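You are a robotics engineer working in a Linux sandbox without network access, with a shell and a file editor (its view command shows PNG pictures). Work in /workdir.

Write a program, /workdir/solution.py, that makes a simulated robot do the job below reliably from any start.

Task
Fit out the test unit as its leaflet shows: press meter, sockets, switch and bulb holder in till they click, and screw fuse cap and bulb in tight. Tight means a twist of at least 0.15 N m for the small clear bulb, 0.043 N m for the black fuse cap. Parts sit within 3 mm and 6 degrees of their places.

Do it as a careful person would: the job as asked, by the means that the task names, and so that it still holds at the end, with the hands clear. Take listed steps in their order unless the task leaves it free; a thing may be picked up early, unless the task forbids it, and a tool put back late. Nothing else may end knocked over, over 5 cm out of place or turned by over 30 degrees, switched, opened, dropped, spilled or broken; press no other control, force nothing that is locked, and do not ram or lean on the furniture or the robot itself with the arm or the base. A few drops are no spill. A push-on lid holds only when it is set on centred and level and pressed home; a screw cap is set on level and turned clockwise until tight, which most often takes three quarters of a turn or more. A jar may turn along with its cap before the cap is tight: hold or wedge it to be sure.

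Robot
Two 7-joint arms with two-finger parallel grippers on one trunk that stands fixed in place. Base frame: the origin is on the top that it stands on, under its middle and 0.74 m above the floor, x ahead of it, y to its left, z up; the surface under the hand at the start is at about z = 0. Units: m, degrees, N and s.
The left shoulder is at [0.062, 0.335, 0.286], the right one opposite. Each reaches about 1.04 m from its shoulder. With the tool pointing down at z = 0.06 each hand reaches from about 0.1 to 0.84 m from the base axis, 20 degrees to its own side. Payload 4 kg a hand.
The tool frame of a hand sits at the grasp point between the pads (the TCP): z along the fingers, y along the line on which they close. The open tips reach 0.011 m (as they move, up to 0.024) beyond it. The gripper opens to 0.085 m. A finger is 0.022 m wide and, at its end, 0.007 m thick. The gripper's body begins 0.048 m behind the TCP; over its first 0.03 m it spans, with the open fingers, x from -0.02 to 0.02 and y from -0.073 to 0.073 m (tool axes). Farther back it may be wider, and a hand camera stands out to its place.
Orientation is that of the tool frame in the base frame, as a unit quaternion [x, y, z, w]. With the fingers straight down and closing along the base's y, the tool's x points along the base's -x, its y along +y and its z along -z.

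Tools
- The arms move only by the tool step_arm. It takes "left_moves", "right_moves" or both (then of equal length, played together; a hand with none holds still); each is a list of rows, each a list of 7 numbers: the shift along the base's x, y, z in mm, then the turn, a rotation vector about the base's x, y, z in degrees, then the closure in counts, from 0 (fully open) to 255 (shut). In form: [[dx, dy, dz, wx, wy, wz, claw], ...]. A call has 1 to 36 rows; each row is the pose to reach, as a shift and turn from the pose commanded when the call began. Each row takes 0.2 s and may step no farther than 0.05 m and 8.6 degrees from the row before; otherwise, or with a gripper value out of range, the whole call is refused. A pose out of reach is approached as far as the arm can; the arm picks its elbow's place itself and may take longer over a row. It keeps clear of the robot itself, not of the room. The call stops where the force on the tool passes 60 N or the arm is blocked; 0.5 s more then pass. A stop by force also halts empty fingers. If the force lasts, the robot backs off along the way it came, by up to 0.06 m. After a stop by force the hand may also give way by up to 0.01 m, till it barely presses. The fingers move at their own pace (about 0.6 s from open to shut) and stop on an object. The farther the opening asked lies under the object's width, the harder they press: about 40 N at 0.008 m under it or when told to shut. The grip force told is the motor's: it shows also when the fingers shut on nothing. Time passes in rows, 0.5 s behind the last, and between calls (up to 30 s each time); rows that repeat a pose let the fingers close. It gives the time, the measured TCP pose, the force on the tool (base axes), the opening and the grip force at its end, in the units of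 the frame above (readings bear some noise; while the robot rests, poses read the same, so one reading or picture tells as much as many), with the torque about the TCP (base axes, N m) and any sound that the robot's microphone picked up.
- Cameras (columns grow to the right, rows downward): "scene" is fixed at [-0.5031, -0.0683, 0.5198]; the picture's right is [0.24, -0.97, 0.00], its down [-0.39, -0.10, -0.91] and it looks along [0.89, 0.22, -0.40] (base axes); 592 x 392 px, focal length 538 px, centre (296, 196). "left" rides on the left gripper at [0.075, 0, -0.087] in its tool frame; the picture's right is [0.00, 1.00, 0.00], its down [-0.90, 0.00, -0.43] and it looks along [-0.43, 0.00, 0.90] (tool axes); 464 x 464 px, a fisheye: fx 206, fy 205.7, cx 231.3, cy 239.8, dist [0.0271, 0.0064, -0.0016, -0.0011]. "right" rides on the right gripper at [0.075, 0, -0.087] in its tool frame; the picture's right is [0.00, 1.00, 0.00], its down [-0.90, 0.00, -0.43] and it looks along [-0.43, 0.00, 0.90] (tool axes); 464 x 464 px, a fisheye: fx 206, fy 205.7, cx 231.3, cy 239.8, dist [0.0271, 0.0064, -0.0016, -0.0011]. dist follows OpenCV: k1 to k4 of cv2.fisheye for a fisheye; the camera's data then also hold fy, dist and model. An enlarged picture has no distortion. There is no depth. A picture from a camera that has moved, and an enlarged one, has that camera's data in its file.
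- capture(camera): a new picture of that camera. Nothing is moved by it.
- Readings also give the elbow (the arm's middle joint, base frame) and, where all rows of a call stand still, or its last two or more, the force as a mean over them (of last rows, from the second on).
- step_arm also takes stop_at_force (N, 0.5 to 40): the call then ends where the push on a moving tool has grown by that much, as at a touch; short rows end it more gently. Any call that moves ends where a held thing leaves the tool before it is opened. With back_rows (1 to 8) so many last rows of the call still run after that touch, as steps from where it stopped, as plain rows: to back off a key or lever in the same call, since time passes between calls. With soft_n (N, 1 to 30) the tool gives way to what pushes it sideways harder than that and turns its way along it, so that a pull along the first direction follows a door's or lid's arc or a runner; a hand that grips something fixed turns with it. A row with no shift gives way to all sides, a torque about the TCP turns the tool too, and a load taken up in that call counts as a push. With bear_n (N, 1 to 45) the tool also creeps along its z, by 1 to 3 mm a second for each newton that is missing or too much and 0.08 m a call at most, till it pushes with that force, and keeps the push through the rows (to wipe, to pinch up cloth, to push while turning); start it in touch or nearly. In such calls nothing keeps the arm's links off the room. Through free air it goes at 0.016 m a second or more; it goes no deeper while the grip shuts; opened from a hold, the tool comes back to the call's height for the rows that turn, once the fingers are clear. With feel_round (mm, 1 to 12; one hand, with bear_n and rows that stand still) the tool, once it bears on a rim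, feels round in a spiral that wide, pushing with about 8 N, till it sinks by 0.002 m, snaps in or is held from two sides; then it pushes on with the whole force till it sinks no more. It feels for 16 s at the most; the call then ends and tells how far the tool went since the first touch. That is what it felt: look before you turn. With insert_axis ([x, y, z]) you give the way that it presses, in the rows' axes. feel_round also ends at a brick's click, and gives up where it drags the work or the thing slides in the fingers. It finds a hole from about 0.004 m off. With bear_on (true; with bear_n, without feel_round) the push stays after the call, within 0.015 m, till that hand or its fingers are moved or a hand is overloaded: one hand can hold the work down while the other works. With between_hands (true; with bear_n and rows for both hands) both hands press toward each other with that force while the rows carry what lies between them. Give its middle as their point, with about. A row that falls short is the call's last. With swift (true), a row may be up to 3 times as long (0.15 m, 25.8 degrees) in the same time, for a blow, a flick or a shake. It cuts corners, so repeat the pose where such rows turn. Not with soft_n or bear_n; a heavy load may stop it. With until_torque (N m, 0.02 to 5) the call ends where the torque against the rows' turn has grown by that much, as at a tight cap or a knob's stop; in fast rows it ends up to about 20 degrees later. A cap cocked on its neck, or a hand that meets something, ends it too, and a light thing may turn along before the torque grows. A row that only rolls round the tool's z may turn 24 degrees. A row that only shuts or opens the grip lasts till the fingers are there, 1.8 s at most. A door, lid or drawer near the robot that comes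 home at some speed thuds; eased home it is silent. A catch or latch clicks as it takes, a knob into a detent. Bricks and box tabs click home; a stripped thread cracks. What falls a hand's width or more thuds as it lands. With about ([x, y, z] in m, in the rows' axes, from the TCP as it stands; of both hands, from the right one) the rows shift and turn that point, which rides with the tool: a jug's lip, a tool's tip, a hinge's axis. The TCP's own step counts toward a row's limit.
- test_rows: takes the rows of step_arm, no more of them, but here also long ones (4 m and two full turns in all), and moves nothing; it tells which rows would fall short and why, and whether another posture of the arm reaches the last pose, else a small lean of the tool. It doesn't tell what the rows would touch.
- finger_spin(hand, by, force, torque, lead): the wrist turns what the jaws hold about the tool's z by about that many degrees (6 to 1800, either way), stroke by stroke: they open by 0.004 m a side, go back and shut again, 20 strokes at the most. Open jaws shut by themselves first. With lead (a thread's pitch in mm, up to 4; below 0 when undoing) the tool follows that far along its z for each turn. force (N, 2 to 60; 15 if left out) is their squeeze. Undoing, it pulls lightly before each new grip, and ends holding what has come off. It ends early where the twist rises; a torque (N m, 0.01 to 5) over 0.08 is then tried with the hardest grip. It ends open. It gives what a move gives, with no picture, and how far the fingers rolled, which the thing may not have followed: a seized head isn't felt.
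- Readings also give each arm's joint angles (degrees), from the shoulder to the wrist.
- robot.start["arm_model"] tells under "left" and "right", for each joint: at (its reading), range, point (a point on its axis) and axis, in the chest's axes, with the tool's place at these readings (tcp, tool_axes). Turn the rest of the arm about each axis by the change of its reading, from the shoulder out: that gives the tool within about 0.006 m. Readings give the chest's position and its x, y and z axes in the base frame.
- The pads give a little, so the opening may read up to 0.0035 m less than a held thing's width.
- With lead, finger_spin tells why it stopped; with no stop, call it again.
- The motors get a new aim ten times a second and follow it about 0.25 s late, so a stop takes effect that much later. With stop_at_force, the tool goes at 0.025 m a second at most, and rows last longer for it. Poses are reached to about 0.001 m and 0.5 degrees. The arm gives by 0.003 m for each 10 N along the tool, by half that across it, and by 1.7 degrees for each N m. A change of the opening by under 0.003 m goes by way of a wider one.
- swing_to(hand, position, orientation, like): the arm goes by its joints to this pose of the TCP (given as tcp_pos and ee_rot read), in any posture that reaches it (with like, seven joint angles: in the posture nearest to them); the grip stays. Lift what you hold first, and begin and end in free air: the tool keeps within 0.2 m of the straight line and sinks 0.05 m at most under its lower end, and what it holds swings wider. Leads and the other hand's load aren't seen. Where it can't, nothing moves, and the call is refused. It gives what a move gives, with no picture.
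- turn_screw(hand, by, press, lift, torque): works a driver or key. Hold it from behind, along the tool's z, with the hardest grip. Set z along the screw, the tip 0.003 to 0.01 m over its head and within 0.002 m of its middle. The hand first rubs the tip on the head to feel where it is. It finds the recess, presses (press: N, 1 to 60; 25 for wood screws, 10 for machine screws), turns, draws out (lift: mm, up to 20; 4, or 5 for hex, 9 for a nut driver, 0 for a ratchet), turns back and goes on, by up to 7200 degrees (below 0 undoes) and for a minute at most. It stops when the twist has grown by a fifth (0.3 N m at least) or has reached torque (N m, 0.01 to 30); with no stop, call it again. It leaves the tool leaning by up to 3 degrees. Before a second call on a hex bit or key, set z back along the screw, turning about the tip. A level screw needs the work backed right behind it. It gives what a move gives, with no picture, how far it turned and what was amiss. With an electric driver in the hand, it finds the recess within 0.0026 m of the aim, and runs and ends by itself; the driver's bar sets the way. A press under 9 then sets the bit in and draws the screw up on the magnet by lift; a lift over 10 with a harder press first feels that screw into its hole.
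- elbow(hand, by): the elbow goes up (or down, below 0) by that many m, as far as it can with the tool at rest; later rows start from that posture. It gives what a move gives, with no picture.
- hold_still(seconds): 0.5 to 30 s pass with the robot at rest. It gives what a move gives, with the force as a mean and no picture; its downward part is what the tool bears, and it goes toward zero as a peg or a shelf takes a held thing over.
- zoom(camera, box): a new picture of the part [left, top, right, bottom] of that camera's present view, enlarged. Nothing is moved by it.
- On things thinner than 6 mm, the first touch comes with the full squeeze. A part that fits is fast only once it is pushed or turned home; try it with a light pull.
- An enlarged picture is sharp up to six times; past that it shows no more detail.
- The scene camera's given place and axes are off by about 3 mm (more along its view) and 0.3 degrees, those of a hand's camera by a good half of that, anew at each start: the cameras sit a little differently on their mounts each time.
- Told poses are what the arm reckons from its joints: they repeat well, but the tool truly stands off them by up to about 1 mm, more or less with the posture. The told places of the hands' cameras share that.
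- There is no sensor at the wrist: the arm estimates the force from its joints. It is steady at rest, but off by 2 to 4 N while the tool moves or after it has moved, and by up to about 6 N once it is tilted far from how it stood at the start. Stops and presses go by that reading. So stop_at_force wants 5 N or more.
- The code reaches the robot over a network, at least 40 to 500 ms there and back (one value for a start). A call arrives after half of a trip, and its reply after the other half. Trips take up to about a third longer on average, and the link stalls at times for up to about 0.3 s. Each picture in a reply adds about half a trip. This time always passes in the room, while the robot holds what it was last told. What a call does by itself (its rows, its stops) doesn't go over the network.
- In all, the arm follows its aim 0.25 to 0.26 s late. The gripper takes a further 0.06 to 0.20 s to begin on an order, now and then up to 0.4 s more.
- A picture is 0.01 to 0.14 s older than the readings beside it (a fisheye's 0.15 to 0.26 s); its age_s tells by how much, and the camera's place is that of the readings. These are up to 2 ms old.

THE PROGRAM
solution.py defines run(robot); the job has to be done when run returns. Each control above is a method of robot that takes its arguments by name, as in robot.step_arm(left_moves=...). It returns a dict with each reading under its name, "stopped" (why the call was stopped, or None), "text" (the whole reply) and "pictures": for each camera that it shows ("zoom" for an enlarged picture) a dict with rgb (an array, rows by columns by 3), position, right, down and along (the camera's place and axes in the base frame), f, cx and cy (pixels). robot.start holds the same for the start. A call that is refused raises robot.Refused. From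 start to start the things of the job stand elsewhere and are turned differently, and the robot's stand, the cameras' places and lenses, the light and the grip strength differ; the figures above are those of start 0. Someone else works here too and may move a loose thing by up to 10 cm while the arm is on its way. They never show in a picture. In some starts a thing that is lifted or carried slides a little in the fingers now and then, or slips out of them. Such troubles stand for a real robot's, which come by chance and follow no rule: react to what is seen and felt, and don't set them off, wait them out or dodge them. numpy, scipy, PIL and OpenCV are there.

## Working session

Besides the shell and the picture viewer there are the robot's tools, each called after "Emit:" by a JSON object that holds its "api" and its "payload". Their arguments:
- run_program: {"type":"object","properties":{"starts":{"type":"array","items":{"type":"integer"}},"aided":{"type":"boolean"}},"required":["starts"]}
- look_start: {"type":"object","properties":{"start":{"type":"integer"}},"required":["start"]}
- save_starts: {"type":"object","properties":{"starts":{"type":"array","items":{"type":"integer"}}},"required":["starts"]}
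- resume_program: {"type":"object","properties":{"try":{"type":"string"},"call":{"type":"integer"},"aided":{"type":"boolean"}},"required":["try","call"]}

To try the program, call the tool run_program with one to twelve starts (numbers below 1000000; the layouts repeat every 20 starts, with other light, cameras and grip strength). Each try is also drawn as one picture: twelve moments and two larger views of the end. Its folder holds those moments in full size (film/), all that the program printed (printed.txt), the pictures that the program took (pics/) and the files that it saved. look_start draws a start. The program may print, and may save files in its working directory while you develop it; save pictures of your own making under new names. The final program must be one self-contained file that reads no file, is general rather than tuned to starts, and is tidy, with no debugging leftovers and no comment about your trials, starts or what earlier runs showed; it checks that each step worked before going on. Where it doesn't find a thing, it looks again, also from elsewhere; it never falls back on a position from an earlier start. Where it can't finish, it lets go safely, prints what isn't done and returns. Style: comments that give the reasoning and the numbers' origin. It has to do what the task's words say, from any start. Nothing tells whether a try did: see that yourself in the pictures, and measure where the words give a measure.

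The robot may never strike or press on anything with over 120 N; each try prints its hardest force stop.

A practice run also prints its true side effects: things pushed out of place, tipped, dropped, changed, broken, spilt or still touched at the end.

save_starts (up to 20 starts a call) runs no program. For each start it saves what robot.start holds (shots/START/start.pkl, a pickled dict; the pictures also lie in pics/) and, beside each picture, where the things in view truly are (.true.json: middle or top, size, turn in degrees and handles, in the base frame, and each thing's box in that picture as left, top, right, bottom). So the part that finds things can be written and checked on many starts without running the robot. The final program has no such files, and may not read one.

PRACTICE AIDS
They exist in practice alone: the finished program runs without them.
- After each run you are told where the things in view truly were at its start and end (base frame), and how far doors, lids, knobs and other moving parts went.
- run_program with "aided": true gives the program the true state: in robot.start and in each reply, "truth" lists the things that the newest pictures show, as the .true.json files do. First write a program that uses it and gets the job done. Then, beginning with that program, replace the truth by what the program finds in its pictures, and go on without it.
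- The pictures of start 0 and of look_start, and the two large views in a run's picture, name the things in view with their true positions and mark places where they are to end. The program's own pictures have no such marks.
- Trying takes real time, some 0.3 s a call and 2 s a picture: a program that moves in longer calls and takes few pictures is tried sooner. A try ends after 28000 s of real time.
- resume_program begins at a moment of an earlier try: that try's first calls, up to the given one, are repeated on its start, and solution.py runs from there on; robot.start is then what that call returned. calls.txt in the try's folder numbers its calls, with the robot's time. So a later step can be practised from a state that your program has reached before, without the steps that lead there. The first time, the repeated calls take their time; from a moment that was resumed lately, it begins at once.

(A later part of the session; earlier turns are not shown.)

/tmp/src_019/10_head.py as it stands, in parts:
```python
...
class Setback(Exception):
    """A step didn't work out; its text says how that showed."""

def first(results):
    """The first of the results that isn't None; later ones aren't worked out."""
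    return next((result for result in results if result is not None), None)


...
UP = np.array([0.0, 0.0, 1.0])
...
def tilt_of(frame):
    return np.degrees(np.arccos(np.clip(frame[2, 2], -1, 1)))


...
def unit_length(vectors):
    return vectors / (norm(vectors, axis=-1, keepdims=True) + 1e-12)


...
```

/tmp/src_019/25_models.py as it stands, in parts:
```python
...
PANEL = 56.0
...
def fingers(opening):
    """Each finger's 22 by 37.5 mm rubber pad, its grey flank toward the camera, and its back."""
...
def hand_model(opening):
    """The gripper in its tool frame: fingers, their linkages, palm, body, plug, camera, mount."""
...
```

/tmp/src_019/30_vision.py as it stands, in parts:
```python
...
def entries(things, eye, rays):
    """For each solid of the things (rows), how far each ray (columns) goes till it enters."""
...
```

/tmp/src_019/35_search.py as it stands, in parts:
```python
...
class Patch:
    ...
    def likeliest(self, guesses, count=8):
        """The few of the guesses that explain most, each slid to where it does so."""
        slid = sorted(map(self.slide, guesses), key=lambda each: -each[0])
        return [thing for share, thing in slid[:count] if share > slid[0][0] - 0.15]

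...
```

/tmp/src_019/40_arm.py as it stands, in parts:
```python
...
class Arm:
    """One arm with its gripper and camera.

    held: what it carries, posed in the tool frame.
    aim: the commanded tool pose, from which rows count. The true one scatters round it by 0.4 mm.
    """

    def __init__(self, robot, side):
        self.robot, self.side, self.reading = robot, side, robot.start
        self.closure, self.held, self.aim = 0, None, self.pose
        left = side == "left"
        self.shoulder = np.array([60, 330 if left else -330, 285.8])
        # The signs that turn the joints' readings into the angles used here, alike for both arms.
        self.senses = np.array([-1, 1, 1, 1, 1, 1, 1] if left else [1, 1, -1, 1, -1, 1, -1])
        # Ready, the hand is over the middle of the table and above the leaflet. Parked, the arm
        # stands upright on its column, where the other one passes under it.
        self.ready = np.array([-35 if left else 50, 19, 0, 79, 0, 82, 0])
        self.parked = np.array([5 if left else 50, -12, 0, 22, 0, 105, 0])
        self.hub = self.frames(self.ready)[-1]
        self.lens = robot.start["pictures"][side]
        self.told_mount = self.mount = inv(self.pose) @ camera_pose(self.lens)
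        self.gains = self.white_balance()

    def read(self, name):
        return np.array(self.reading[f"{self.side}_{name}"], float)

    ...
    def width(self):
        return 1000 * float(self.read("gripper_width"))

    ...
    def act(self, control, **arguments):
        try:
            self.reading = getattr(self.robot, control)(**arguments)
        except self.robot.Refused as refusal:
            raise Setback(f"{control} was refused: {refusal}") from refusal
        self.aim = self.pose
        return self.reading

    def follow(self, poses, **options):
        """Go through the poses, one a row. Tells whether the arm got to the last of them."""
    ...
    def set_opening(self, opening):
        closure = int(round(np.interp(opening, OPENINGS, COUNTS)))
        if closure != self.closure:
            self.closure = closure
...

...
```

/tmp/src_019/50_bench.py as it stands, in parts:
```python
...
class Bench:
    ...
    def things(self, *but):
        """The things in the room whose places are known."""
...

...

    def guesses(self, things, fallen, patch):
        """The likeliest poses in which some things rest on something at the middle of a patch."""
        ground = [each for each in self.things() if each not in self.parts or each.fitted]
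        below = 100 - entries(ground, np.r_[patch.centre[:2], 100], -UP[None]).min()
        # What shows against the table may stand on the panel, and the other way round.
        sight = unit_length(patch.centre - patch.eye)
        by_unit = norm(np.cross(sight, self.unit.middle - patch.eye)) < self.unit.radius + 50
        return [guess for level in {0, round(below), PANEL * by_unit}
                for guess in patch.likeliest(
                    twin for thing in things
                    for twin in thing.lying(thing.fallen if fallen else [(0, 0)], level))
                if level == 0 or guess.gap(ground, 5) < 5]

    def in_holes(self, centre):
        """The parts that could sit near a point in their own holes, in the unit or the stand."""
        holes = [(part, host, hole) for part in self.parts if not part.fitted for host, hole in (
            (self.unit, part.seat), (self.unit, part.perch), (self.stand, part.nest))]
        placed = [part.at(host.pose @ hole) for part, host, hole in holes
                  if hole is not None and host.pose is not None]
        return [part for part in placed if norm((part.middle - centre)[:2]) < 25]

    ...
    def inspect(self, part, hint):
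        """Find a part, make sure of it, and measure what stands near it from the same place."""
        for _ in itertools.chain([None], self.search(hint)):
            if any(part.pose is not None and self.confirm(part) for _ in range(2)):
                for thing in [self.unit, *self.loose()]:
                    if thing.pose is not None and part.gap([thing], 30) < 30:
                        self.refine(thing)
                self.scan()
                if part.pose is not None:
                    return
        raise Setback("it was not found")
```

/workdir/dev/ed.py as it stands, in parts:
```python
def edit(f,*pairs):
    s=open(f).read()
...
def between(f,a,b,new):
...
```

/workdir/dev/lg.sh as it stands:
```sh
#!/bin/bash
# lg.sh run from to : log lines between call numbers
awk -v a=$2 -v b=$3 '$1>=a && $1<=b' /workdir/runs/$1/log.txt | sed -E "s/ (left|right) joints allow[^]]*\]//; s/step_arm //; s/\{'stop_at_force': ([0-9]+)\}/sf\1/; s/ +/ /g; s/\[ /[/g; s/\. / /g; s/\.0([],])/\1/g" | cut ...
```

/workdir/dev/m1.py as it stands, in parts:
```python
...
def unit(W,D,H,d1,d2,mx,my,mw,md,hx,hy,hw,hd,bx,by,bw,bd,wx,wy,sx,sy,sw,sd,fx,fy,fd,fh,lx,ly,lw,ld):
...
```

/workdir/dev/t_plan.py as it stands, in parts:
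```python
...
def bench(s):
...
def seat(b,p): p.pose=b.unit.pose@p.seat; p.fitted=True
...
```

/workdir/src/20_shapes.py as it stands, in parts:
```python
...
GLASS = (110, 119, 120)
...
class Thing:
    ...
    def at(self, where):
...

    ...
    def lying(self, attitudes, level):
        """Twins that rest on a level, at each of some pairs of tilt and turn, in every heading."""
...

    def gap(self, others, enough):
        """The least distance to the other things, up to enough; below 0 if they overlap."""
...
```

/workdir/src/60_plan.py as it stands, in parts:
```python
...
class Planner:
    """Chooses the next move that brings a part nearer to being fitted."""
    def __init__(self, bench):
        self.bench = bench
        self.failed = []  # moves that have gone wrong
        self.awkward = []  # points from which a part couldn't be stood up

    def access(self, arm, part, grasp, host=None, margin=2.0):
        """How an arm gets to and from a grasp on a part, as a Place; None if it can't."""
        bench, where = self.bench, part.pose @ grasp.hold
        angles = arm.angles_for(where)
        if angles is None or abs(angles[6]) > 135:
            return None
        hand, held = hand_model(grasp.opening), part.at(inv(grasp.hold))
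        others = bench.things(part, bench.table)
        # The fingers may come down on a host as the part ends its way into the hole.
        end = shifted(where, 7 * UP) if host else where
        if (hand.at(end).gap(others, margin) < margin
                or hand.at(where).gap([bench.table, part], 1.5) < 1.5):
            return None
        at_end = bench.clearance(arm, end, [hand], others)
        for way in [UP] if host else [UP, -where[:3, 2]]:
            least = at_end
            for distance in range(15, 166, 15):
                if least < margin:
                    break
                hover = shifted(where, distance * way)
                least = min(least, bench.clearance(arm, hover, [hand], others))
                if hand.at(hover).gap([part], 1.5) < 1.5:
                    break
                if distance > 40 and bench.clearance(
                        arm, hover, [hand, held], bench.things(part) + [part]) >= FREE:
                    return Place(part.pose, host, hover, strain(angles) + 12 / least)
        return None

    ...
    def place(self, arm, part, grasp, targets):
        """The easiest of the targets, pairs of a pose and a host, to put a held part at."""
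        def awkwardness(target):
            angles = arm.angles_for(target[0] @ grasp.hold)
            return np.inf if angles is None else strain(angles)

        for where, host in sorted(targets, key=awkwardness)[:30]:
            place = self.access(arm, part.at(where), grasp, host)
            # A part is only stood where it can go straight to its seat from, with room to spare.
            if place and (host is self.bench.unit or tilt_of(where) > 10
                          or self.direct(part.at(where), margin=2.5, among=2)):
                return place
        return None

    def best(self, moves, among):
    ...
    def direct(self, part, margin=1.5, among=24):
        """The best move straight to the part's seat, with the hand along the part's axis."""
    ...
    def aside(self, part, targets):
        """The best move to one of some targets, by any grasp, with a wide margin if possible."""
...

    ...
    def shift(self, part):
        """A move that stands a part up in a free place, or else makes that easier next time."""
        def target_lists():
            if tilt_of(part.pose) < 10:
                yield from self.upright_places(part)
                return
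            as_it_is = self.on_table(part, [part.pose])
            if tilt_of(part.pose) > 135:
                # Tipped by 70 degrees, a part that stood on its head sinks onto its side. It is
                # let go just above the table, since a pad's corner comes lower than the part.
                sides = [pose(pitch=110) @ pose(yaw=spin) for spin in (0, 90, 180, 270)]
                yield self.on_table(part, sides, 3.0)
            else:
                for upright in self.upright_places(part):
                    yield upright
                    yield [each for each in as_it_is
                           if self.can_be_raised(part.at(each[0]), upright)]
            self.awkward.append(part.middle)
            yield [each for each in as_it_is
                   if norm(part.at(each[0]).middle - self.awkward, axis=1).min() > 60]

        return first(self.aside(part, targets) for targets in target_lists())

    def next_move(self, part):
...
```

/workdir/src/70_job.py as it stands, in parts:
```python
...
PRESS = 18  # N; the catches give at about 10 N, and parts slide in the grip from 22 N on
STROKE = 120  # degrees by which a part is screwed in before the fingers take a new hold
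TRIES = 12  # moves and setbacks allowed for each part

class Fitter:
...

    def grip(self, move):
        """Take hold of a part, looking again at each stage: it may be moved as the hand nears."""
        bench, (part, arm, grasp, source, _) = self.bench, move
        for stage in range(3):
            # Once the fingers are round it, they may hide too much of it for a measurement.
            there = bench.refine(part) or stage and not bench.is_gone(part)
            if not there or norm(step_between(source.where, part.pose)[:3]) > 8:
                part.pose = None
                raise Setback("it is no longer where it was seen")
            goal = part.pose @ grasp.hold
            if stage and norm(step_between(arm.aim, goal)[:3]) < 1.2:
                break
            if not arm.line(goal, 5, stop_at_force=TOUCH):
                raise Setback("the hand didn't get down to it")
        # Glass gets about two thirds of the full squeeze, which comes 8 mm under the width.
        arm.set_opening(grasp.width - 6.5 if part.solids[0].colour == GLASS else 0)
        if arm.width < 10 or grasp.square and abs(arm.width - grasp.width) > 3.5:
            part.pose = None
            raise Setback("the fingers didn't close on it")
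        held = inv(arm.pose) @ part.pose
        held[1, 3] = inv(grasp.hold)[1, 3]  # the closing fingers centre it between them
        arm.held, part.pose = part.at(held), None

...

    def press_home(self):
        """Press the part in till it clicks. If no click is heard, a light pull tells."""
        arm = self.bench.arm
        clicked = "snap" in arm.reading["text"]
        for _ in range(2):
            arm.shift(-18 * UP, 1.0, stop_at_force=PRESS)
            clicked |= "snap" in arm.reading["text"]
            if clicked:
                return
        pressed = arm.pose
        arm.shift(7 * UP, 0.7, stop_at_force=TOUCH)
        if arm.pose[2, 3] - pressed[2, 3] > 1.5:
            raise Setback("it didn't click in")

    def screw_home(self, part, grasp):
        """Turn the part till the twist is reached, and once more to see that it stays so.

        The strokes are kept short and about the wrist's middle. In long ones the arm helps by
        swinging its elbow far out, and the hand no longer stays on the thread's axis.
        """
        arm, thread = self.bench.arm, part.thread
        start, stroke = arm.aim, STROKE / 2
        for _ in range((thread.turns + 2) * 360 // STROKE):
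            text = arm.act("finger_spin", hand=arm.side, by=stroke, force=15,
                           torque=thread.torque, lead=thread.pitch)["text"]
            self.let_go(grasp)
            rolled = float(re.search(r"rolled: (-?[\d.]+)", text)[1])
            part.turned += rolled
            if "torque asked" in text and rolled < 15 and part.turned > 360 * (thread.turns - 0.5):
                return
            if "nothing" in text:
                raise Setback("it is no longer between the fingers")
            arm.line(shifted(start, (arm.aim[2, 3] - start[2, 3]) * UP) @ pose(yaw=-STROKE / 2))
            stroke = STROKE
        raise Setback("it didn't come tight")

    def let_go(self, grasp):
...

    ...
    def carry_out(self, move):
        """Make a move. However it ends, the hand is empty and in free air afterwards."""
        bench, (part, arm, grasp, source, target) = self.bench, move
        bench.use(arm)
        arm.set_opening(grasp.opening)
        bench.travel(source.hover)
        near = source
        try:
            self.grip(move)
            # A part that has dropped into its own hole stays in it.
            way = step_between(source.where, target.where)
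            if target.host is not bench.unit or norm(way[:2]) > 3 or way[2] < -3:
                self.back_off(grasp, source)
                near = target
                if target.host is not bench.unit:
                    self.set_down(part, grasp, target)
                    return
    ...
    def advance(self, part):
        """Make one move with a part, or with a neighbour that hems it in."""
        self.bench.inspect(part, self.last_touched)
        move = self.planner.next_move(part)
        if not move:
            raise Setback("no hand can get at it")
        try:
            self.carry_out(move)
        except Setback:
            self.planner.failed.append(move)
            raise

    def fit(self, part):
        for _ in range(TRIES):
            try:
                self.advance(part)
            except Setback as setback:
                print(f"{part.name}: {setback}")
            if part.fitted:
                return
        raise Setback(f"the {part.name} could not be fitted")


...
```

```bash
cd /workdir && cat runs/019_start114/printed.txt | tail -5; tail -12 runs/019_start114/log.txt | cut -c1-200; ls -la --time-style=full-iso runs/019_*/log.txt | awk '{print $7,$9}' | cut -c1-8,19-; grep -n "MOVE\|SETBACK\|DROP" runs/019_start106/log.txt | head -14 | cut -c1-190;  grep -n "MOVE\|SETBACK\|DROP" runs/019_start136/log.txt | head -22 | cut -c1-190
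```

```text
meter: let fall on purpose
fuse cap: let fall on purpose
fuse cap: it is no longer where it was seen
267 t570   . step_arm r 4 {'bear_n': 8, 'feel_round': 3, 'insert_axis': [0, 0, -1]} [ 176.1 -141.8   49.8] F [ 0.1 -0.4  0.5] w 15.6 36.0 q [ 33  53 -14 107  -2  68 -16] the right tool went since the 
268 t572   . step_arm r 2  [ 176.1 -141.8   49.7] F [-0.3 -0.3 -0.6] w 28.5 0.1 q [ 33  53 -14 107  -2  68 -16]
269 t574   . step_arm r 6  [ 175.5 -142.   107.7] F [-0.4 -0.2 -1.4] w 28.5 0.1 q [ 33  46 -16 107  -4  75 -17]
269 t574  look at [ 161. -149.   20.]
270 t577   . step_arm r 12  [288.8 -97.2 129.7] F [-0.6 -2.1 -0.8] w 28.5 0.1 q [ 35  30 -24 109  19  61   6]
271 t579   . step_arm r 7  [349.2 -73.6 128.5] F [-0.6  1.9  0.1] w 28.5 0.0 q [ 18  28 -33 112  22  45  37]
272 t580   . elbow r  {'by': 0.033644753309760855} [349.1 -73.4 128.4] F [-0.8  1.4  0.4] w 28.5 0.0 q [ 29  26 -17 113  11  43  48] right hand out of reach, approached as far as the arm can: row 1
273 t580    rec 1 [ 161. -149.   23.] fuse cap 0.96 [ 156. -156.    0.   -0.   -0.    0.] true[5. 6. 6.] tilt 0
274 t580   refine stand True 0.98 [ 0.4 -1.3  0.1 -0.1  0.1  0.1] true[-1. -0. -0.] tilt 0
275 t580   refine fuse cap True 1.00 [-0.1  0.1 -0.   0.   0.  -0.1] true[5. 6. 6.] tilt 0
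276 t580  scan puzzles [] missing []
276 t580 MOVE bulb right -> table [465.0, 155.0, 0.0, -60.0, 0.0, 0.0] grasp 0.0 w 45/56 src 2.2 tgt 1.1 [-0.0, 0.0, 63.2, 105.0, 0.1, -0.0]
23:40:20 runs/019_start100/log.txt
23:33:05 runs/019_start105/log.txt
23:42:43 runs/019_start106/log.txt
00:52:22 runs/019_start108/log.txt
23:35:42 runs/019_start110/log.txt
23:52:40 runs/019_start112/log.txt
01:24:38 runs/019_start114/log.txt
23:38:22 runs/019_start119/log.txt
23:37:32 runs/019_start123/log.txt
23:27:38 runs/019_start127/log.txt
23:51:11 runs/019_start136/log.txt
23:37:19 runs/019_start95/log.txt
34:30 t105 MOVE meter right -> unit [391.8, 115.1, 40.3, -134.7, 0.0, 0.0] grasp 0.0 w 55/66 src 2.7 tgt 2.0 [0.0, 0.0, 42.3, 90.0, 0.0, -0.0]
43:38 t126 DROP meter
44:38 t126 SETBACK let fall on purpose
58:48 t150 MOVE meter right -> table [397.5, 307.0, 31.9, 30.0, 0.0, -110.0] grasp 1.3 w 55/66 src 1.5 tgt 3.2 [-0.0, -6.1, 7.8, -90.0, -20.2, 180.0]
72:61 t185 SETBACK the hand was stopped on its way (stopped in row 5 (right hand): the held thing left the tool; the commanded pose is now the measured one)
90:76 t219 MOVE meter right -> unit [390.3, 114.9, 40.3, -134.7, 0.0, -0.0] grasp 0.0 w 43/54 src 1.2 tgt 1.0 [0.0, 0.0, 44.4, 180.0, -0.1, -0.0]
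99:84 t239 SETBACK the hand was stopped on its way (stopped in row 8 (right hand): the held thing left the tool; the commanded pose is now the measured one)
114:95 t264 MOVE meter right -> table [540.0, 395.0, 0.0, 180.0, 0.0, 0.0] grasp 2.0 w 55/66 src 1.2 tgt 2.3 [-0.0, 13.5, 36.1, -90.0, -49.1, -0.0]
135:114 t305 MOVE meter left -> unit [390.1, 115.3, 40.3, -134.9, -0.0, -0.0] grasp 0.0 w 43/54 src 1.0 tgt 1.5 [0.0, 0.0, 44.4, 180.0, -0.1, -0.0]
149:127 t334 SETBACK the hand was stopped on its way (stopped in row 12 (left hand): the held thing left the tool; the commanded pose is now the measured one)
161:136 t345 MOVE meter left -> unit [390.4, 116.5, 40.2, -135.1, 0.0, 0.0] grasp 0.0 w 43/54 src 1.2 tgt 1.5 [0.0, 0.0, 44.4, 180.0, -0.1, -0.0]
191:162 t391 MOVE black socket left -> unit [352.1, 175.3, 40.8, 44.9, -0.1, -0.0] grasp 0.0 w 35/46 src 1.1 tgt 1.4 [0.0, -0.0, 45.4, -90.0, 0.0, 0.0]
215:184 t423 MOVE white socket left -> unit [312.2, 133.8, 40.7, 44.9, -0.0, -0.0] grasp 0.0 w 35/46 src 1.0 tgt 1.6 [-0.0, -0.0, 45.4, -90.0, 0.0, -0.0]
238:205 t456 MOVE switch left -> table [540.0, 290.0, 0.0, 120.0, 0.0, 0.0] grasp 6.0 w 30/41 src 2.5 tgt 1.0 [0.0, -0.0, 39.7, -134.7, -0.0, -0.1]
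31:28 t89 MOVE meter left -> unit [390.5, 115.6, 39.7, -134.9, 0.0, 0.1] grasp 0.0 w 55/66 src 1.2 tgt 1.1 [0.0, -0.0, 42.3, 90.0, -0.0, -0.0]
35:31 t97 SETBACK it is no longer where it was seen
45:38 t107 MOVE meter left -> unit [390.5, 115.6, 39.7, -134.9, 0.0, 0.1] grasp 0.0 w 55/66 src 1.2 tgt 1.1 [-0.0, -0.0, 42.3, 90.0, -0.0, -0.0]
54:46 t125 DROP meter
55:46 t125 SETBACK let fall on purpose
70:57 t153 MOVE meter left -> table [330.0, -220.0, 0.0, 150.0, 0.0, 0.0] grasp 3.3 w 43/54 src 1.6 tgt 2.3 [9.7, 0.0, 41.9, 180.0, -29.2, -0.0]
99:83 t220 MOVE meter left -> unit [388.4, 115.1, 40.4, -135.1, -0.0, 0.0] grasp 0.0 w 55/66 src 1.2 tgt 1.1 [-0.0, -0.0, 42.3, 90.0, -0.1, -0.0]
127:108 t265 MOVE black socket left -> unit [351.3, 174.1, 40.2, 45.0, 0.0, -0.2] grasp 0.0 w 35/46 src 1.1 tgt 1.4 [0.0, 0.0, 45.4, -90.0, -0.1, -0.0]
139:119 t287 DROP black socket
140:119 t287 SETBACK let fall on purpose
154:129 t302 MOVE black socket right -> table [540.0, 365.2, 29.8, 180.0, 0.0, 110.0] grasp 1.3 w 35/46 src 2.4 tgt 2.4 [0.0, 7.1, 5.4, 90.0, -20.0, 180.0]
186:158 t379 MOVE black socket left -> table [330.0, -220.0, 0.0, 60.0, 0.0, 0.0] grasp 3.3 w 35/46 src 1.1 tgt 2.3 [0.0, 10.0, 42.7, -90.0, -29.2, 0.0]
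215:185 t444 MOVE black socket left -> unit [351.3, 174.1, 40.2, 45.0, 0.0, -0.2] grasp 0.0 w 35/46 src 1.1 tgt 1.4 [-0.0, 0.0, 45.4, -90.0, -0.0, 0.0]
226:195 t466 SETBACK the hand was stopped on its way (stopped in row 12 (left hand): the held thing left the tool; the commanded pose is now the measured one)
242:207 t499 MOVE black socket left -> table [510.3, 240.3, 13.4, 17.0, 78.6, -0.6] grasp 0.7 w 39/50 src 2.2 tgt 1.3 [-20.0, 0.0, 25.2, -0.0, -88.6, -0.0]
267:229 t563 MOVE black socket left -> table [330.0, -220.0, 0.0, -30.0, 0.0, 0.0] grasp 2.7 w 39/50 src 1.6 tgt 5.3 [-12.5, -0.0, 40.4, 0.0, -38.7, -0.0]
275:236 t586 SETBACK it slipped out of the fingers
289:246 t603 MOVE black socket left -> table [224.8, 320.0, 27.9, -180.0, -70.0, 180.0] grasp 1.3 w 39/50 src 2.3 tgt 1.3 [6.8, -0.0, 5.9, -180.0, 19.9, 180.0]
315:269 t649 MOVE black socket left -> table [540.5, 245.0, 13.4, -179.9, 79.2, -0.1] grasp 1.3 w 39/50 src 1.9 tgt 1.0 [-19.8, -0.0, 21.6, -0.0, 80.8, 180.0]
338:289 t699 MOVE black socket right -> table [540.0, 395.0, 0.0, 60.0, 0.0, 0.0] grasp 2.7 w 39/50 src 1.7 tgt 1.5 [-12.5, 0.0, 40.4, 0.0, -38.7, -0.0]
371:320 t770 MOVE black socket left -> unit [351.3, 174.1, 40.2, 45.0, 0.0, -0.2] grasp 0.0 w 35/46 src 1.0 tgt 1.4 [0.0, 0.0, 45.4, -90.0, -0.0, -0.0]
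402:348 t821 MOVE white socket right -> unit [310.1, 133.3, 40.2, 45.0, 0.1, -0.0] grasp 0.0 w 39/50 src 1.7 tgt 1.2 [-0.0, 0.0, 44.8, 0.0, -0.0, -0.0]
```

```bash
cd /workdir && export OMP_NUM_THREADS=1 OPENBLAS_NUM_THREADS=1; ls -la --time-style=full-iso runs/019_start114 runs/019_start127 | cut -c30-; ls -la --time-style=full-iso runs/019_start114/pics | awk '{print $7,$9}' | cut -c1-8,19- | sed -n '4,8p;60,62p'; ls -la --time-style=full-iso runs/019_start114/pics | awk '{print $7,$9}' | cut -c1-8,19- | tail -6; dev/lg.sh 019_start106 52 61 150;  dev/lg.sh 019_start106 80 84 150; dev/lg.sh 019_start106 123 127 150
```

```text
 4096 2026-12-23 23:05:38.443254525 +0000 .
 4096 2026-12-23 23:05:57.995253647 +0000 ..
20480 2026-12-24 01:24:38.443404316 +0000 .link
44978 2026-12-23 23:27:16.843196215 +0000 calls.pkl
32831 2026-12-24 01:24:38.434879985 +0000 log.txt
12288 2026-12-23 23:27:16.818707049 +0000 pics
  101 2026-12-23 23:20:47.074580472 +0000 printed.txt
95284 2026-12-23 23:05:34.767421184 +0000 solution.py



 4096 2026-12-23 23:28:14.015193648 +0000 .
 4096 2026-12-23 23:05:57.995253647 +0000 ..
44779 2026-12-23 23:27:38.995195220 +0000 calls.pkl
 5986 1970-01-01 00:00:00.000000000 +0000 calls.txt
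 4096 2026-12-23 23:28:11.379193766 +0000 film
85451 1970-01-01 00:00:00.000000000 +0000 film.png
37561 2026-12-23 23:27:38.995195220 +0000 log.txt
12288 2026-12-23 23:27:36.132685653 +0000 pics
  103 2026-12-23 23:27:39.007195220 +0000 printed.txt
95284 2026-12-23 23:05:30.099278465 +0000 solution.py
00:00:00 000_left.json
00:00:00 000_left.png
00:00:00 000_right.json
00:00:00 000_right.png
00:00:00 000_scene.json
00:00:00 067_zoom.json
00:00:00 067_zoom.png
00:00:00 068_left.json
00:00:00 316_zoom.json
00:00:00 316_zoom.png
00:00:00 317_zoom.json
00:00:00 317_zoom.png
00:00:00 318_right.json
00:00:00 318_right.png
52 t170 refine meter True 0.90 [-2.9 -2.2 -1 0 -0.1 0.5] true[0 3 2.] tilt 180
53 t173  r 10 sf7 [428.6 21 21.5] F [0.7 1.3 -1 ] w 65.9 0.1 q [51 50 -8 92 36 48 55]
54 t173 refine meter True 0.92 [1.1 0.7 0.7 0 -0 -0.2] true[-1 2 1.] tilt 180
55 t174  r 1 sf7 [429.7 22.3 22.4] F [0.5 0.9 -1.8] w 65.9 0.0 q [50 50 -8 92 36 48 55]
56 t174 refine meter True 0.90 [-0.5 0.3 -0.2 0 -0 -0.2] true[-0 2 1.] tilt 180
57 t176  r 2 [429.3 21.4 22.7] F [-0.1 -0.5 2 ] w 54.7 30.4 q [51 50 -8 92 36 48 55]
58 t178  r 5 [429.5 22.1 67.4] F [0.7 0.2 -2 ] w 54.7 29.9 q [49 45 -10 91 34 53 58]
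59 t181  r 12 [402.7 242.4 129.7] F [-1.8 2.8 0.5] w 54.7 30.0 q [30 58 -35 63 -3 56 78]
60 t183  elbow r {'by': 0.04967876450747525} [402 242 130.] F [-1.1 2.3 0.7] w 54.7 29.9 q [42 54 -6 64 -31 60 94] right hand out of reach, approached
61 t185  r 5 [392.9 315.2 94.7] F [-1.1 2.3 3.7] w 0.0 24.9 q [37 64 -17 62 -45 51 105] heard: thud stopped in row 5 (right hand): the held thing left
61 t185 SETBACK the hand was stopped on its way (stopped in row 5 (right hand): the held thing left the tool; the commanded pose is now the measured o
80 t233  r 9 sf7 [420.7 235.3 46 ] F [0.8 0.4 0.5] w 53.6 0.2 q [64 64 18 49 -17 69 -16]
81 t233 refine meter True 0.94 [0.3 0.4 -1 -0 0 -0.1] true[-1 -1 -1.] tilt 0
82 t235  r 2 [420.6 235.7 45.4] F [0.9 0.5 0 ] w 42.8 29.6 q [64 64 18 48 -17 69 -16]
83 t236  r 5 [420.5 235.4 90 ] F [1.3 1.3 -1.5] w 42.8 29.8 q [64 61 18 46 -17 74 -17]
84 t239  r 8 [390.3 115.1 129.9] F [0.8 0.8 0.8] w 0.0 24.4 q [63 42 17 79 -13 60 1] stopped in row 8 (right hand): the held thing left the tool; the 
84 t239 SETBACK the hand was stopped on its way (stopped in row 8 (right hand): the held thing left the tool; the commanded pose is now the measured o
123 t328  l 9 sf7 [540.5 398.4 45.1] F [-0.5 0.5 0.2] w 54.5 0.0 q [-2 43 10 98 -10 40 17]
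124 t328 refine meter True 0.99 [0 -0.3 -0.8 0 -0 0.1] true[-0 -1 -1.] tilt 0
125 t330  l 2 [541.2 398.2 45.8] F [0.3 1 -0.9] w 42.8 29.7 q [-2 42 10 98 -10 40 17]
126 t331  l 5 [541.4 398 89.6] F [0.4 0.4 -2.2] w 42.8 29.9 q [-2 38 10 96 -9 46 16]
127 t334  l 12 [434.2 196.8 130.4] F [1.1 -0.3 -0.8] w 0.0 22.4 q [34 26 20 112 -12 44 -40] stopped in row 12 (left hand): the held thing left the too
127 t334 SETBACK the hand was stopped on its way (stopped in row 12 (left hand): the held thing left the tool; the commanded pose is now the measured 
```

```bash
cd /workdir/src && export OMP_NUM_THREADS=1 OPENBLAS_NUM_THREADS=1; python - <<'E'
exec(open('/workdir/dev/ed.py').read())
edit('10_head.py','''def first(results):''','''class DeadEnd(Setback):
    """A setback after which everything is as before, so that trying again seldom helps."""


def first(results):''')
between('50_bench.py','    def guesses(self','    def in_holes(','''    def guesses(self, things, fallen, patch):
        """The likeliest poses in which some things rest on something at the middle of a patch."""
        def level_under(point, ground):
            return round(100 - entries(ground, np.r_[point[:2], 100], -UP[None]).min())

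        supports = [each for each in self.things() if each not in self.parts or each.fitted]
        # What shows against the table may stand on the panel, and the other way round.
        sight = unit_length(patch.centre - patch.eye)
        by_unit = norm(np.cross(sight, self.unit.middle - patch.eye)) < self.unit.radius + 50
        for level in {0, level_under(patch.centre, supports), PANEL * by_unit}:
            twins = [twin for thing in things
                     for twin in thing.lying(thing.fallen if fallen else [(0, 0)], level)]
            for guess in patch.likeliest(twins):
                ground = [each for each in supports if each.name != guess.name]
                if guess.gap(ground, 5) < 5 and level_under(guess.middle, ground) < level + 15:
                    yield guess

''')
edit('50_bench.py','raise Setback("it was not found")','raise DeadEnd("it was not found")')
between('70_job.py','    def press_home(self','    def screw_home(','''    def press_home(self):
        """Press the part in till it clicks, and then onto its seat.

        The click is the proof. A trial pull would undo it: the catches let go at about 7 N.
        """
        arm = self.bench.arm
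        for _ in range(2):
            arm.shift(-18 * UP, 1.0, stop_at_force=PRESS)
            if arm.last_sound == "snap":
                return
        raise Setback("it didn't click in")

''')
edit('70_job.py',
'''            self.let_go(grasp)
            rolled = float(''','''            self.let_go(grasp)
            if arm.last_sound == "pop":  # the bulb has drawn its holder off the catches
                self.squeeze(part, grasp)
                try:
                    self.press_home()
                finally:
                    self.let_go(grasp)
            rolled = float(''',
'''        # Glass gets about two thirds of the full squeeze, which comes 8 mm under the width.
        arm.set_opening(grasp.width - 6.5 if part.solids[0].colour == GLASS else 0)
''','''        self.squeeze(part, grasp)
''',
'''    def grip(self, move):
''','''    def squeeze(self, part, grasp):
        """Shut the fingers. Glass gets two thirds of the full force, which comes 8 mm under width."""
        self.bench.arm.set_opening(grasp.width - 6.5 if part.solids[0].colour == GLASS else 0)

    def grip(self, move):
''',
'''        near = source
        try:
''','''        near, arm.last_sound = source, None
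        try:
''',
'raise Setback("no hand can get at it")','raise DeadEnd("no hand can get at it")',
'''        for _ in range(TRIES):
            try:
                self.advance(part)
            except Setback as setback:
                print(f"{part.name}: {setback}")
            if part.fitted:
                return
        raise Setback(f"the {part.name} could not be fitted")
''','''        tries = TRIES
        while not part.fitted:
            if tries <= 0:
                raise Setback(f"the {part.name} could not be fitted")
            try:
                self.advance(part)
            except Setback as setback:
                print(f"{part.name}: {setback}")
                tries -= 4 * isinstance(setback, DeadEnd)
            tries -= 1
''',
'TRIES = 12  # moves and setbacks allowed for each part','TRIES = 24  # moves allowed for each part; a dead end counts as five')
edit('40_arm.py',
'''    aim: the commanded tool pose, from which rows count. The true one scatters round it by 0.4 mm.
''','''    aim: the commanded tool pose, from which rows count. The true one scatters round it by 0.4 mm.
    last_sound: "snap" if catches were last heard to take, "pop" if they were heard to let go.
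''',
'self.closure, self.held, self.aim = 0, None, self.pose','self.closure, self.held, self.aim, self.last_sound = 0, None, self.pose, None',
'''        self.aim = self.pose
        return self.reading
''','''        self.aim = self.pose
        self.last_sound = [self.last_sound, *re.findall(r"snap|pop", self.reading["text"])][-1]
        return self.reading
''')
edit('60_plan.py',
'''        self.awkward = []  # points from which a part couldn't be stood up
''','''        self.awkward = []  # points from which a part couldn't be stood up
        self.no_exit = set()  # targets from which a part couldn't go on to its seat
        self.effort = 0  # how often the access to a grasp was worked out
''',
'''        hand, held = hand_model(grasp.opening), part.at(inv(grasp.hold))
        others = bench''','''        self.effort += 1
        hand, held = hand_model(grasp.opening), part.at(inv(grasp.hold))
        others = bench''',
'''        for where, host in sorted(targets, key=awkwardness)[:30]:
            place = self.access(arm, part.at(where), grasp, host)
            # A part is only stood where it can go straight to its seat from, with room to spare.
            if place and (host is self.bench.unit or tilt_of(where) > 10
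                          or self.direct(part.at(where), margin=2.5, among=2)):
                return place
        return None
''','''        targets = [target for target in targets if target[0].tobytes() not in self.no_exit]
        for where, host in sorted(targets, key=awkwardness)[:30]:
            place = self.access(arm, part.at(where), grasp, host)
            if not place:
                continue
            # A part is only stood where it can go straight to its seat from, with room to spare.
            if (host is self.bench.unit or tilt_of(where) > 10
                    or self.direct(part.at(where), margin=2.5, among=2)):
                return place
            self.no_exit.add(where.tobytes())
        return None
''',
'''            self.awkward.append(part.middle)
''','''            self.awkward.append(part.middle)
''',
'''        return first(self.aside(part, targets) for targets in target_lists())
''','''        self.no_exit.clear()
        return first(self.aside(part, targets) for targets in target_lists())
''')
E
cd /workdir; grep -ho "heard: .*" runs/01[789]*/log.txt | sed -E 's/ stopped.*//; s/ (left|right) hand.*//; s/ the (left|right).*//' | sort | uniq -c
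cat > /tmp/eff.py <<'E'
src=open('/workdir/dev/t_plan.py').read(); head,tail=src.split("if sys.argv[1]=='starts':")
exec(head)
_m=Planner.moves
def moves(self,part,choices,targets,margin):
    e0=self.effort; t0=time.process_time(); got=[]; who=sys._getframe(2).f_code.co_name
    try:
        for m in _m(self,part,choices,targets,margin): got.append(self.effort-e0); yield m
    finally:
        if self.effort-e0>700: print('      ',who,margin,'first',got[:1],'n',len(got),'total',self.effort-e0,'%.0fs'%(time.process_time()-t0),flush=True)
Planner.moves=moves
exec("if sys.argv[1]=='starts':"+tail)
E
(timeout 500 python /tmp/eff.py fall 1 3 5 > /tmp/e1.log 2>&1 &); timeout 500 python /tmp/eff.py fall 2 4 6 > /tmp/e2.log 2>&1; grep -h -A1 "first" /tmp/e1.log /tmp/e2.log | grep -v "^--" | cut -c1-150; wc -l /tmp/e?.log; grep -h "STUCK\|LOOP\|Error" /tmp/e?.log
```

```text
     11 heard: pop
      1 heard: pop fingers rolled: 400.0 strokes: 6
    177 heard: snap
     18 heard: thud
      1 heard: thud, thud
       <genexpr> 5 first [] n 0 total 819 0s
       <genexpr> 1.5 first [2581] n 8 total 3614 2s
1 6 switch 79 0 [284. 188.   9.] gap1 r79(10.7,3,2) l0(3.3,1,4) lU(0.0,1,2) 13s
       <genexpr> 5 first [247] n 8 total 1226 2s
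       <genexpr> 5 first [] n 0 total 1251 2s
       <genexpr> 1.5 first [] n 0 total 2535 4s
1 17 switch 180 0 [295.  -6.  68.] gap0 l110(4.6,4,1) l79(0.0,2,1) r0(2.0,2,2) rU(0.0,2,2) 20s
       <genexpr> 1.5 first [] n 0 total 1450 1s
       <genexpr> 1.5 first [] n 0 total 1450 1s
       <genexpr> 5 first [] n 0 total 1770 1s
       <genexpr> 1.5 first [681] n 8 total 2450 2s
       <genexpr> 1.5 first [] n 0 total 1526 3s
       <genexpr> 1.5 first [] n 0 total 1903 3s
       <genexpr> 1.5 first [] n 0 total 1252 1s
       <genexpr> 1.5 first [] n 0 total 1252 1s
       <genexpr> 1.5 first [] n 0 total 947 2s
1 0 fuse cap 90 0 [ 241. -129.    9.] gap-0 l90(6.0,4,1) l90(0.7,1,1) l90(0.0,1,1) l90(0.0,1,1) rS(4.7,2,4) rU(0.0,5,1) 33s
       <genexpr> 5 first [3399] n 1 total 3955 2s
       <genexpr> 1.5 first [] n 0 total 1252 2s
1 15 fuse cap 180 0 [251. -52.  16.] gap3 l110(7.9,3,5) l90(0.0,1,1) rS(4.7,4,4) rU(0.0,6,1) 11s
       <genexpr> 5 first [] n 0 total 3165 2s
       <genexpr> 1.5 first [] n 0 total 6766 3s
       <genexpr> 5 first [1563] n 6 total 4325 2s
1 3 bulb holder 180 0 [219. 202.  18.] gap2 r180(5.2,2,1) r110(1.3,1,2) l0(4.2,4,1) rU(0.0,1,1) 12s
       <genexpr> 1.5 first [1646] n 8 total 2112 2s
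3 4 switch 79 90 [135. -95.  12.] gap1 r79(10.7,5,1) r0(2.7,1,2) lU(0.0,1,2) 13s
       <genexpr> 5 first [1724] n 8 total 2767 3s
       <genexpr> 1.5 first [] n 0 total 831 1s
3 5 fuse cap 180 0 [295.  16.  73.] gap0 r110(5.3,3,1) r90(0.7,2,1) lS(5.3,1,5) lU(0.0,5,2) 12s
       <genexpr> 5 first [438] n 8 total 850 1s
3 17 bulb holder 180 0 [305.  41.  83.] gap-0 r110(2.7,2,3) r94(0.0,1,1) r0(2.7,1,3) lU(0.0,1,1) 14s
       <genexpr> 1.5 first [] n 0 total 738 1s
5 7 black socket 79 90 [266. 270.  18.] gap17 r79(0.7,2,2) r0(2.0,3,2) lU(0.0,1,2) 9s
       <genexpr> 5 first [] n 0 total 962 1s
       <genexpr> 1.5 first [2492] n 8 total 3143 2s
2 5 switch 79 0 [483.  47.   9.] gap2 r79(10.7,3,1) r0(3.3,1,4) rU(0.0,1,1) 18s
       <genexpr> 1.5 first [] n 0 total 1450 2s
       <genexpr> 1.5 first [976] n 3 total 1504 2s
2 3 fuse cap 90 0 [232. -28.  35.] gap-0 l0(11.4,8,1) rU(0.0,1,1) 7s
       <genexpr> 5 first [805] n 8 total 2601 4s
       <genexpr> 1.5 first [] n 0 total 1276 3s
2 8 fuse cap 180 0 [408.  54.  16.] gap21 r110(4.6,3,1) r90(0.7,2,1) lS(4.0,3,4) lU(0.0,4,2) 12s
       <genexpr> 5 first [136] n 8 total 759 1s
       <genexpr> 1.5 first [] n 0 total 896 4s
2 16 bulb holder 180 0 [226. 163.  18.] gap18 r110(2.0,1,3) r94(0.7,2,1) r0(2.7,1,3) lU(0.0,1,1) 17s
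       <genexpr> 5 first [] n 0 total 759 4s
       <genexpr> 1.5 first [] n 0 total 2378 10s
2 17 bulb 77 0 [277.  28.  75.] gap-0 r0(3.3,3,1) rU(0.0,1,1) 20s
       <genexpr> 5 first [271] n 8 total 815 1s
4 0 switch 180 0 [275. 134.  68.] gap0 r110(4.6,2,3) l79(0.0,1,1) l0(3.3,2,4) lU(0.0,1,2) 11s
       <genexpr> 1.5 first [] n 0 total 906 2s
       <genexpr> 5 first [131] n 5 total 1831 2s
       <genexpr> 5 first [154] n 2 total 806 2s
4 7 fuse cap 90 0 [195. 111.  65.] gap-0 r90(3.3,5,1) rS(4.7,2,4) rU(0.0,5,1) 10s
       <genexpr> 5 first [3176] n 8 total 3997 3s
       <genexpr> 5 first [138] n 5 total 730 2s
4 12 fuse cap 180 0 [306.  92.  72.] gap0 r110(7.3,2,2) l90(0.0,1,2) rS(4.7,2,4) rU(0.0,5,1) 12s
       <genexpr> 5 first [3108] n 8 total 3567 3s
4 1 bulb holder 180 0 [228.  80.  74.] gap-0 r110(7.3,2,2) l94(0.0,1,2) r0(2.7,2,2) rU(1.3,2,1) 15s
       <genexpr> 1.5 first [61] n 8 total 1116 3s
4 12 bulb 77 0 [177. -21.  19.] gap24 rS(8.1,5,1) rU(0.0,2,1) 5s
       <genexpr> 5 first [] n 0 total 845 0s
       <genexpr> 1.5 first [2829] n 8 total 3398 2s
6 17 black socket 79 90 [362.  93.  18.] gap0 r79(10.7,2,1) l0(3.3,1,4) lU(0.0,1,1) 14s
       <genexpr> 1.5 first [] n 0 total 719 1s
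       <genexpr> 5 first [] n 0 total 1754 1s
       <genexpr> 1.5 first [3158] n 8 total 4372 2s
6 16 fuse cap 90 0 [298.  95.  65.] gap0 r90(9.4,7,2) lS(4.7,5,4) lU(0.0,4,2) 10s
       <genexpr> 5 first [3202] n 8 total 4224 5s
       <genexpr> 1.5 first [658] n 2 total 921 2s
6 6 fuse cap 180 0 [337. 105.  72.] gap0 r110(7.3,2,3) lS(12.7,4,4) lU(0.0,4,2) 8s
  59 /tmp/e1.log
  70 /tmp/e2.log
 129 total
```

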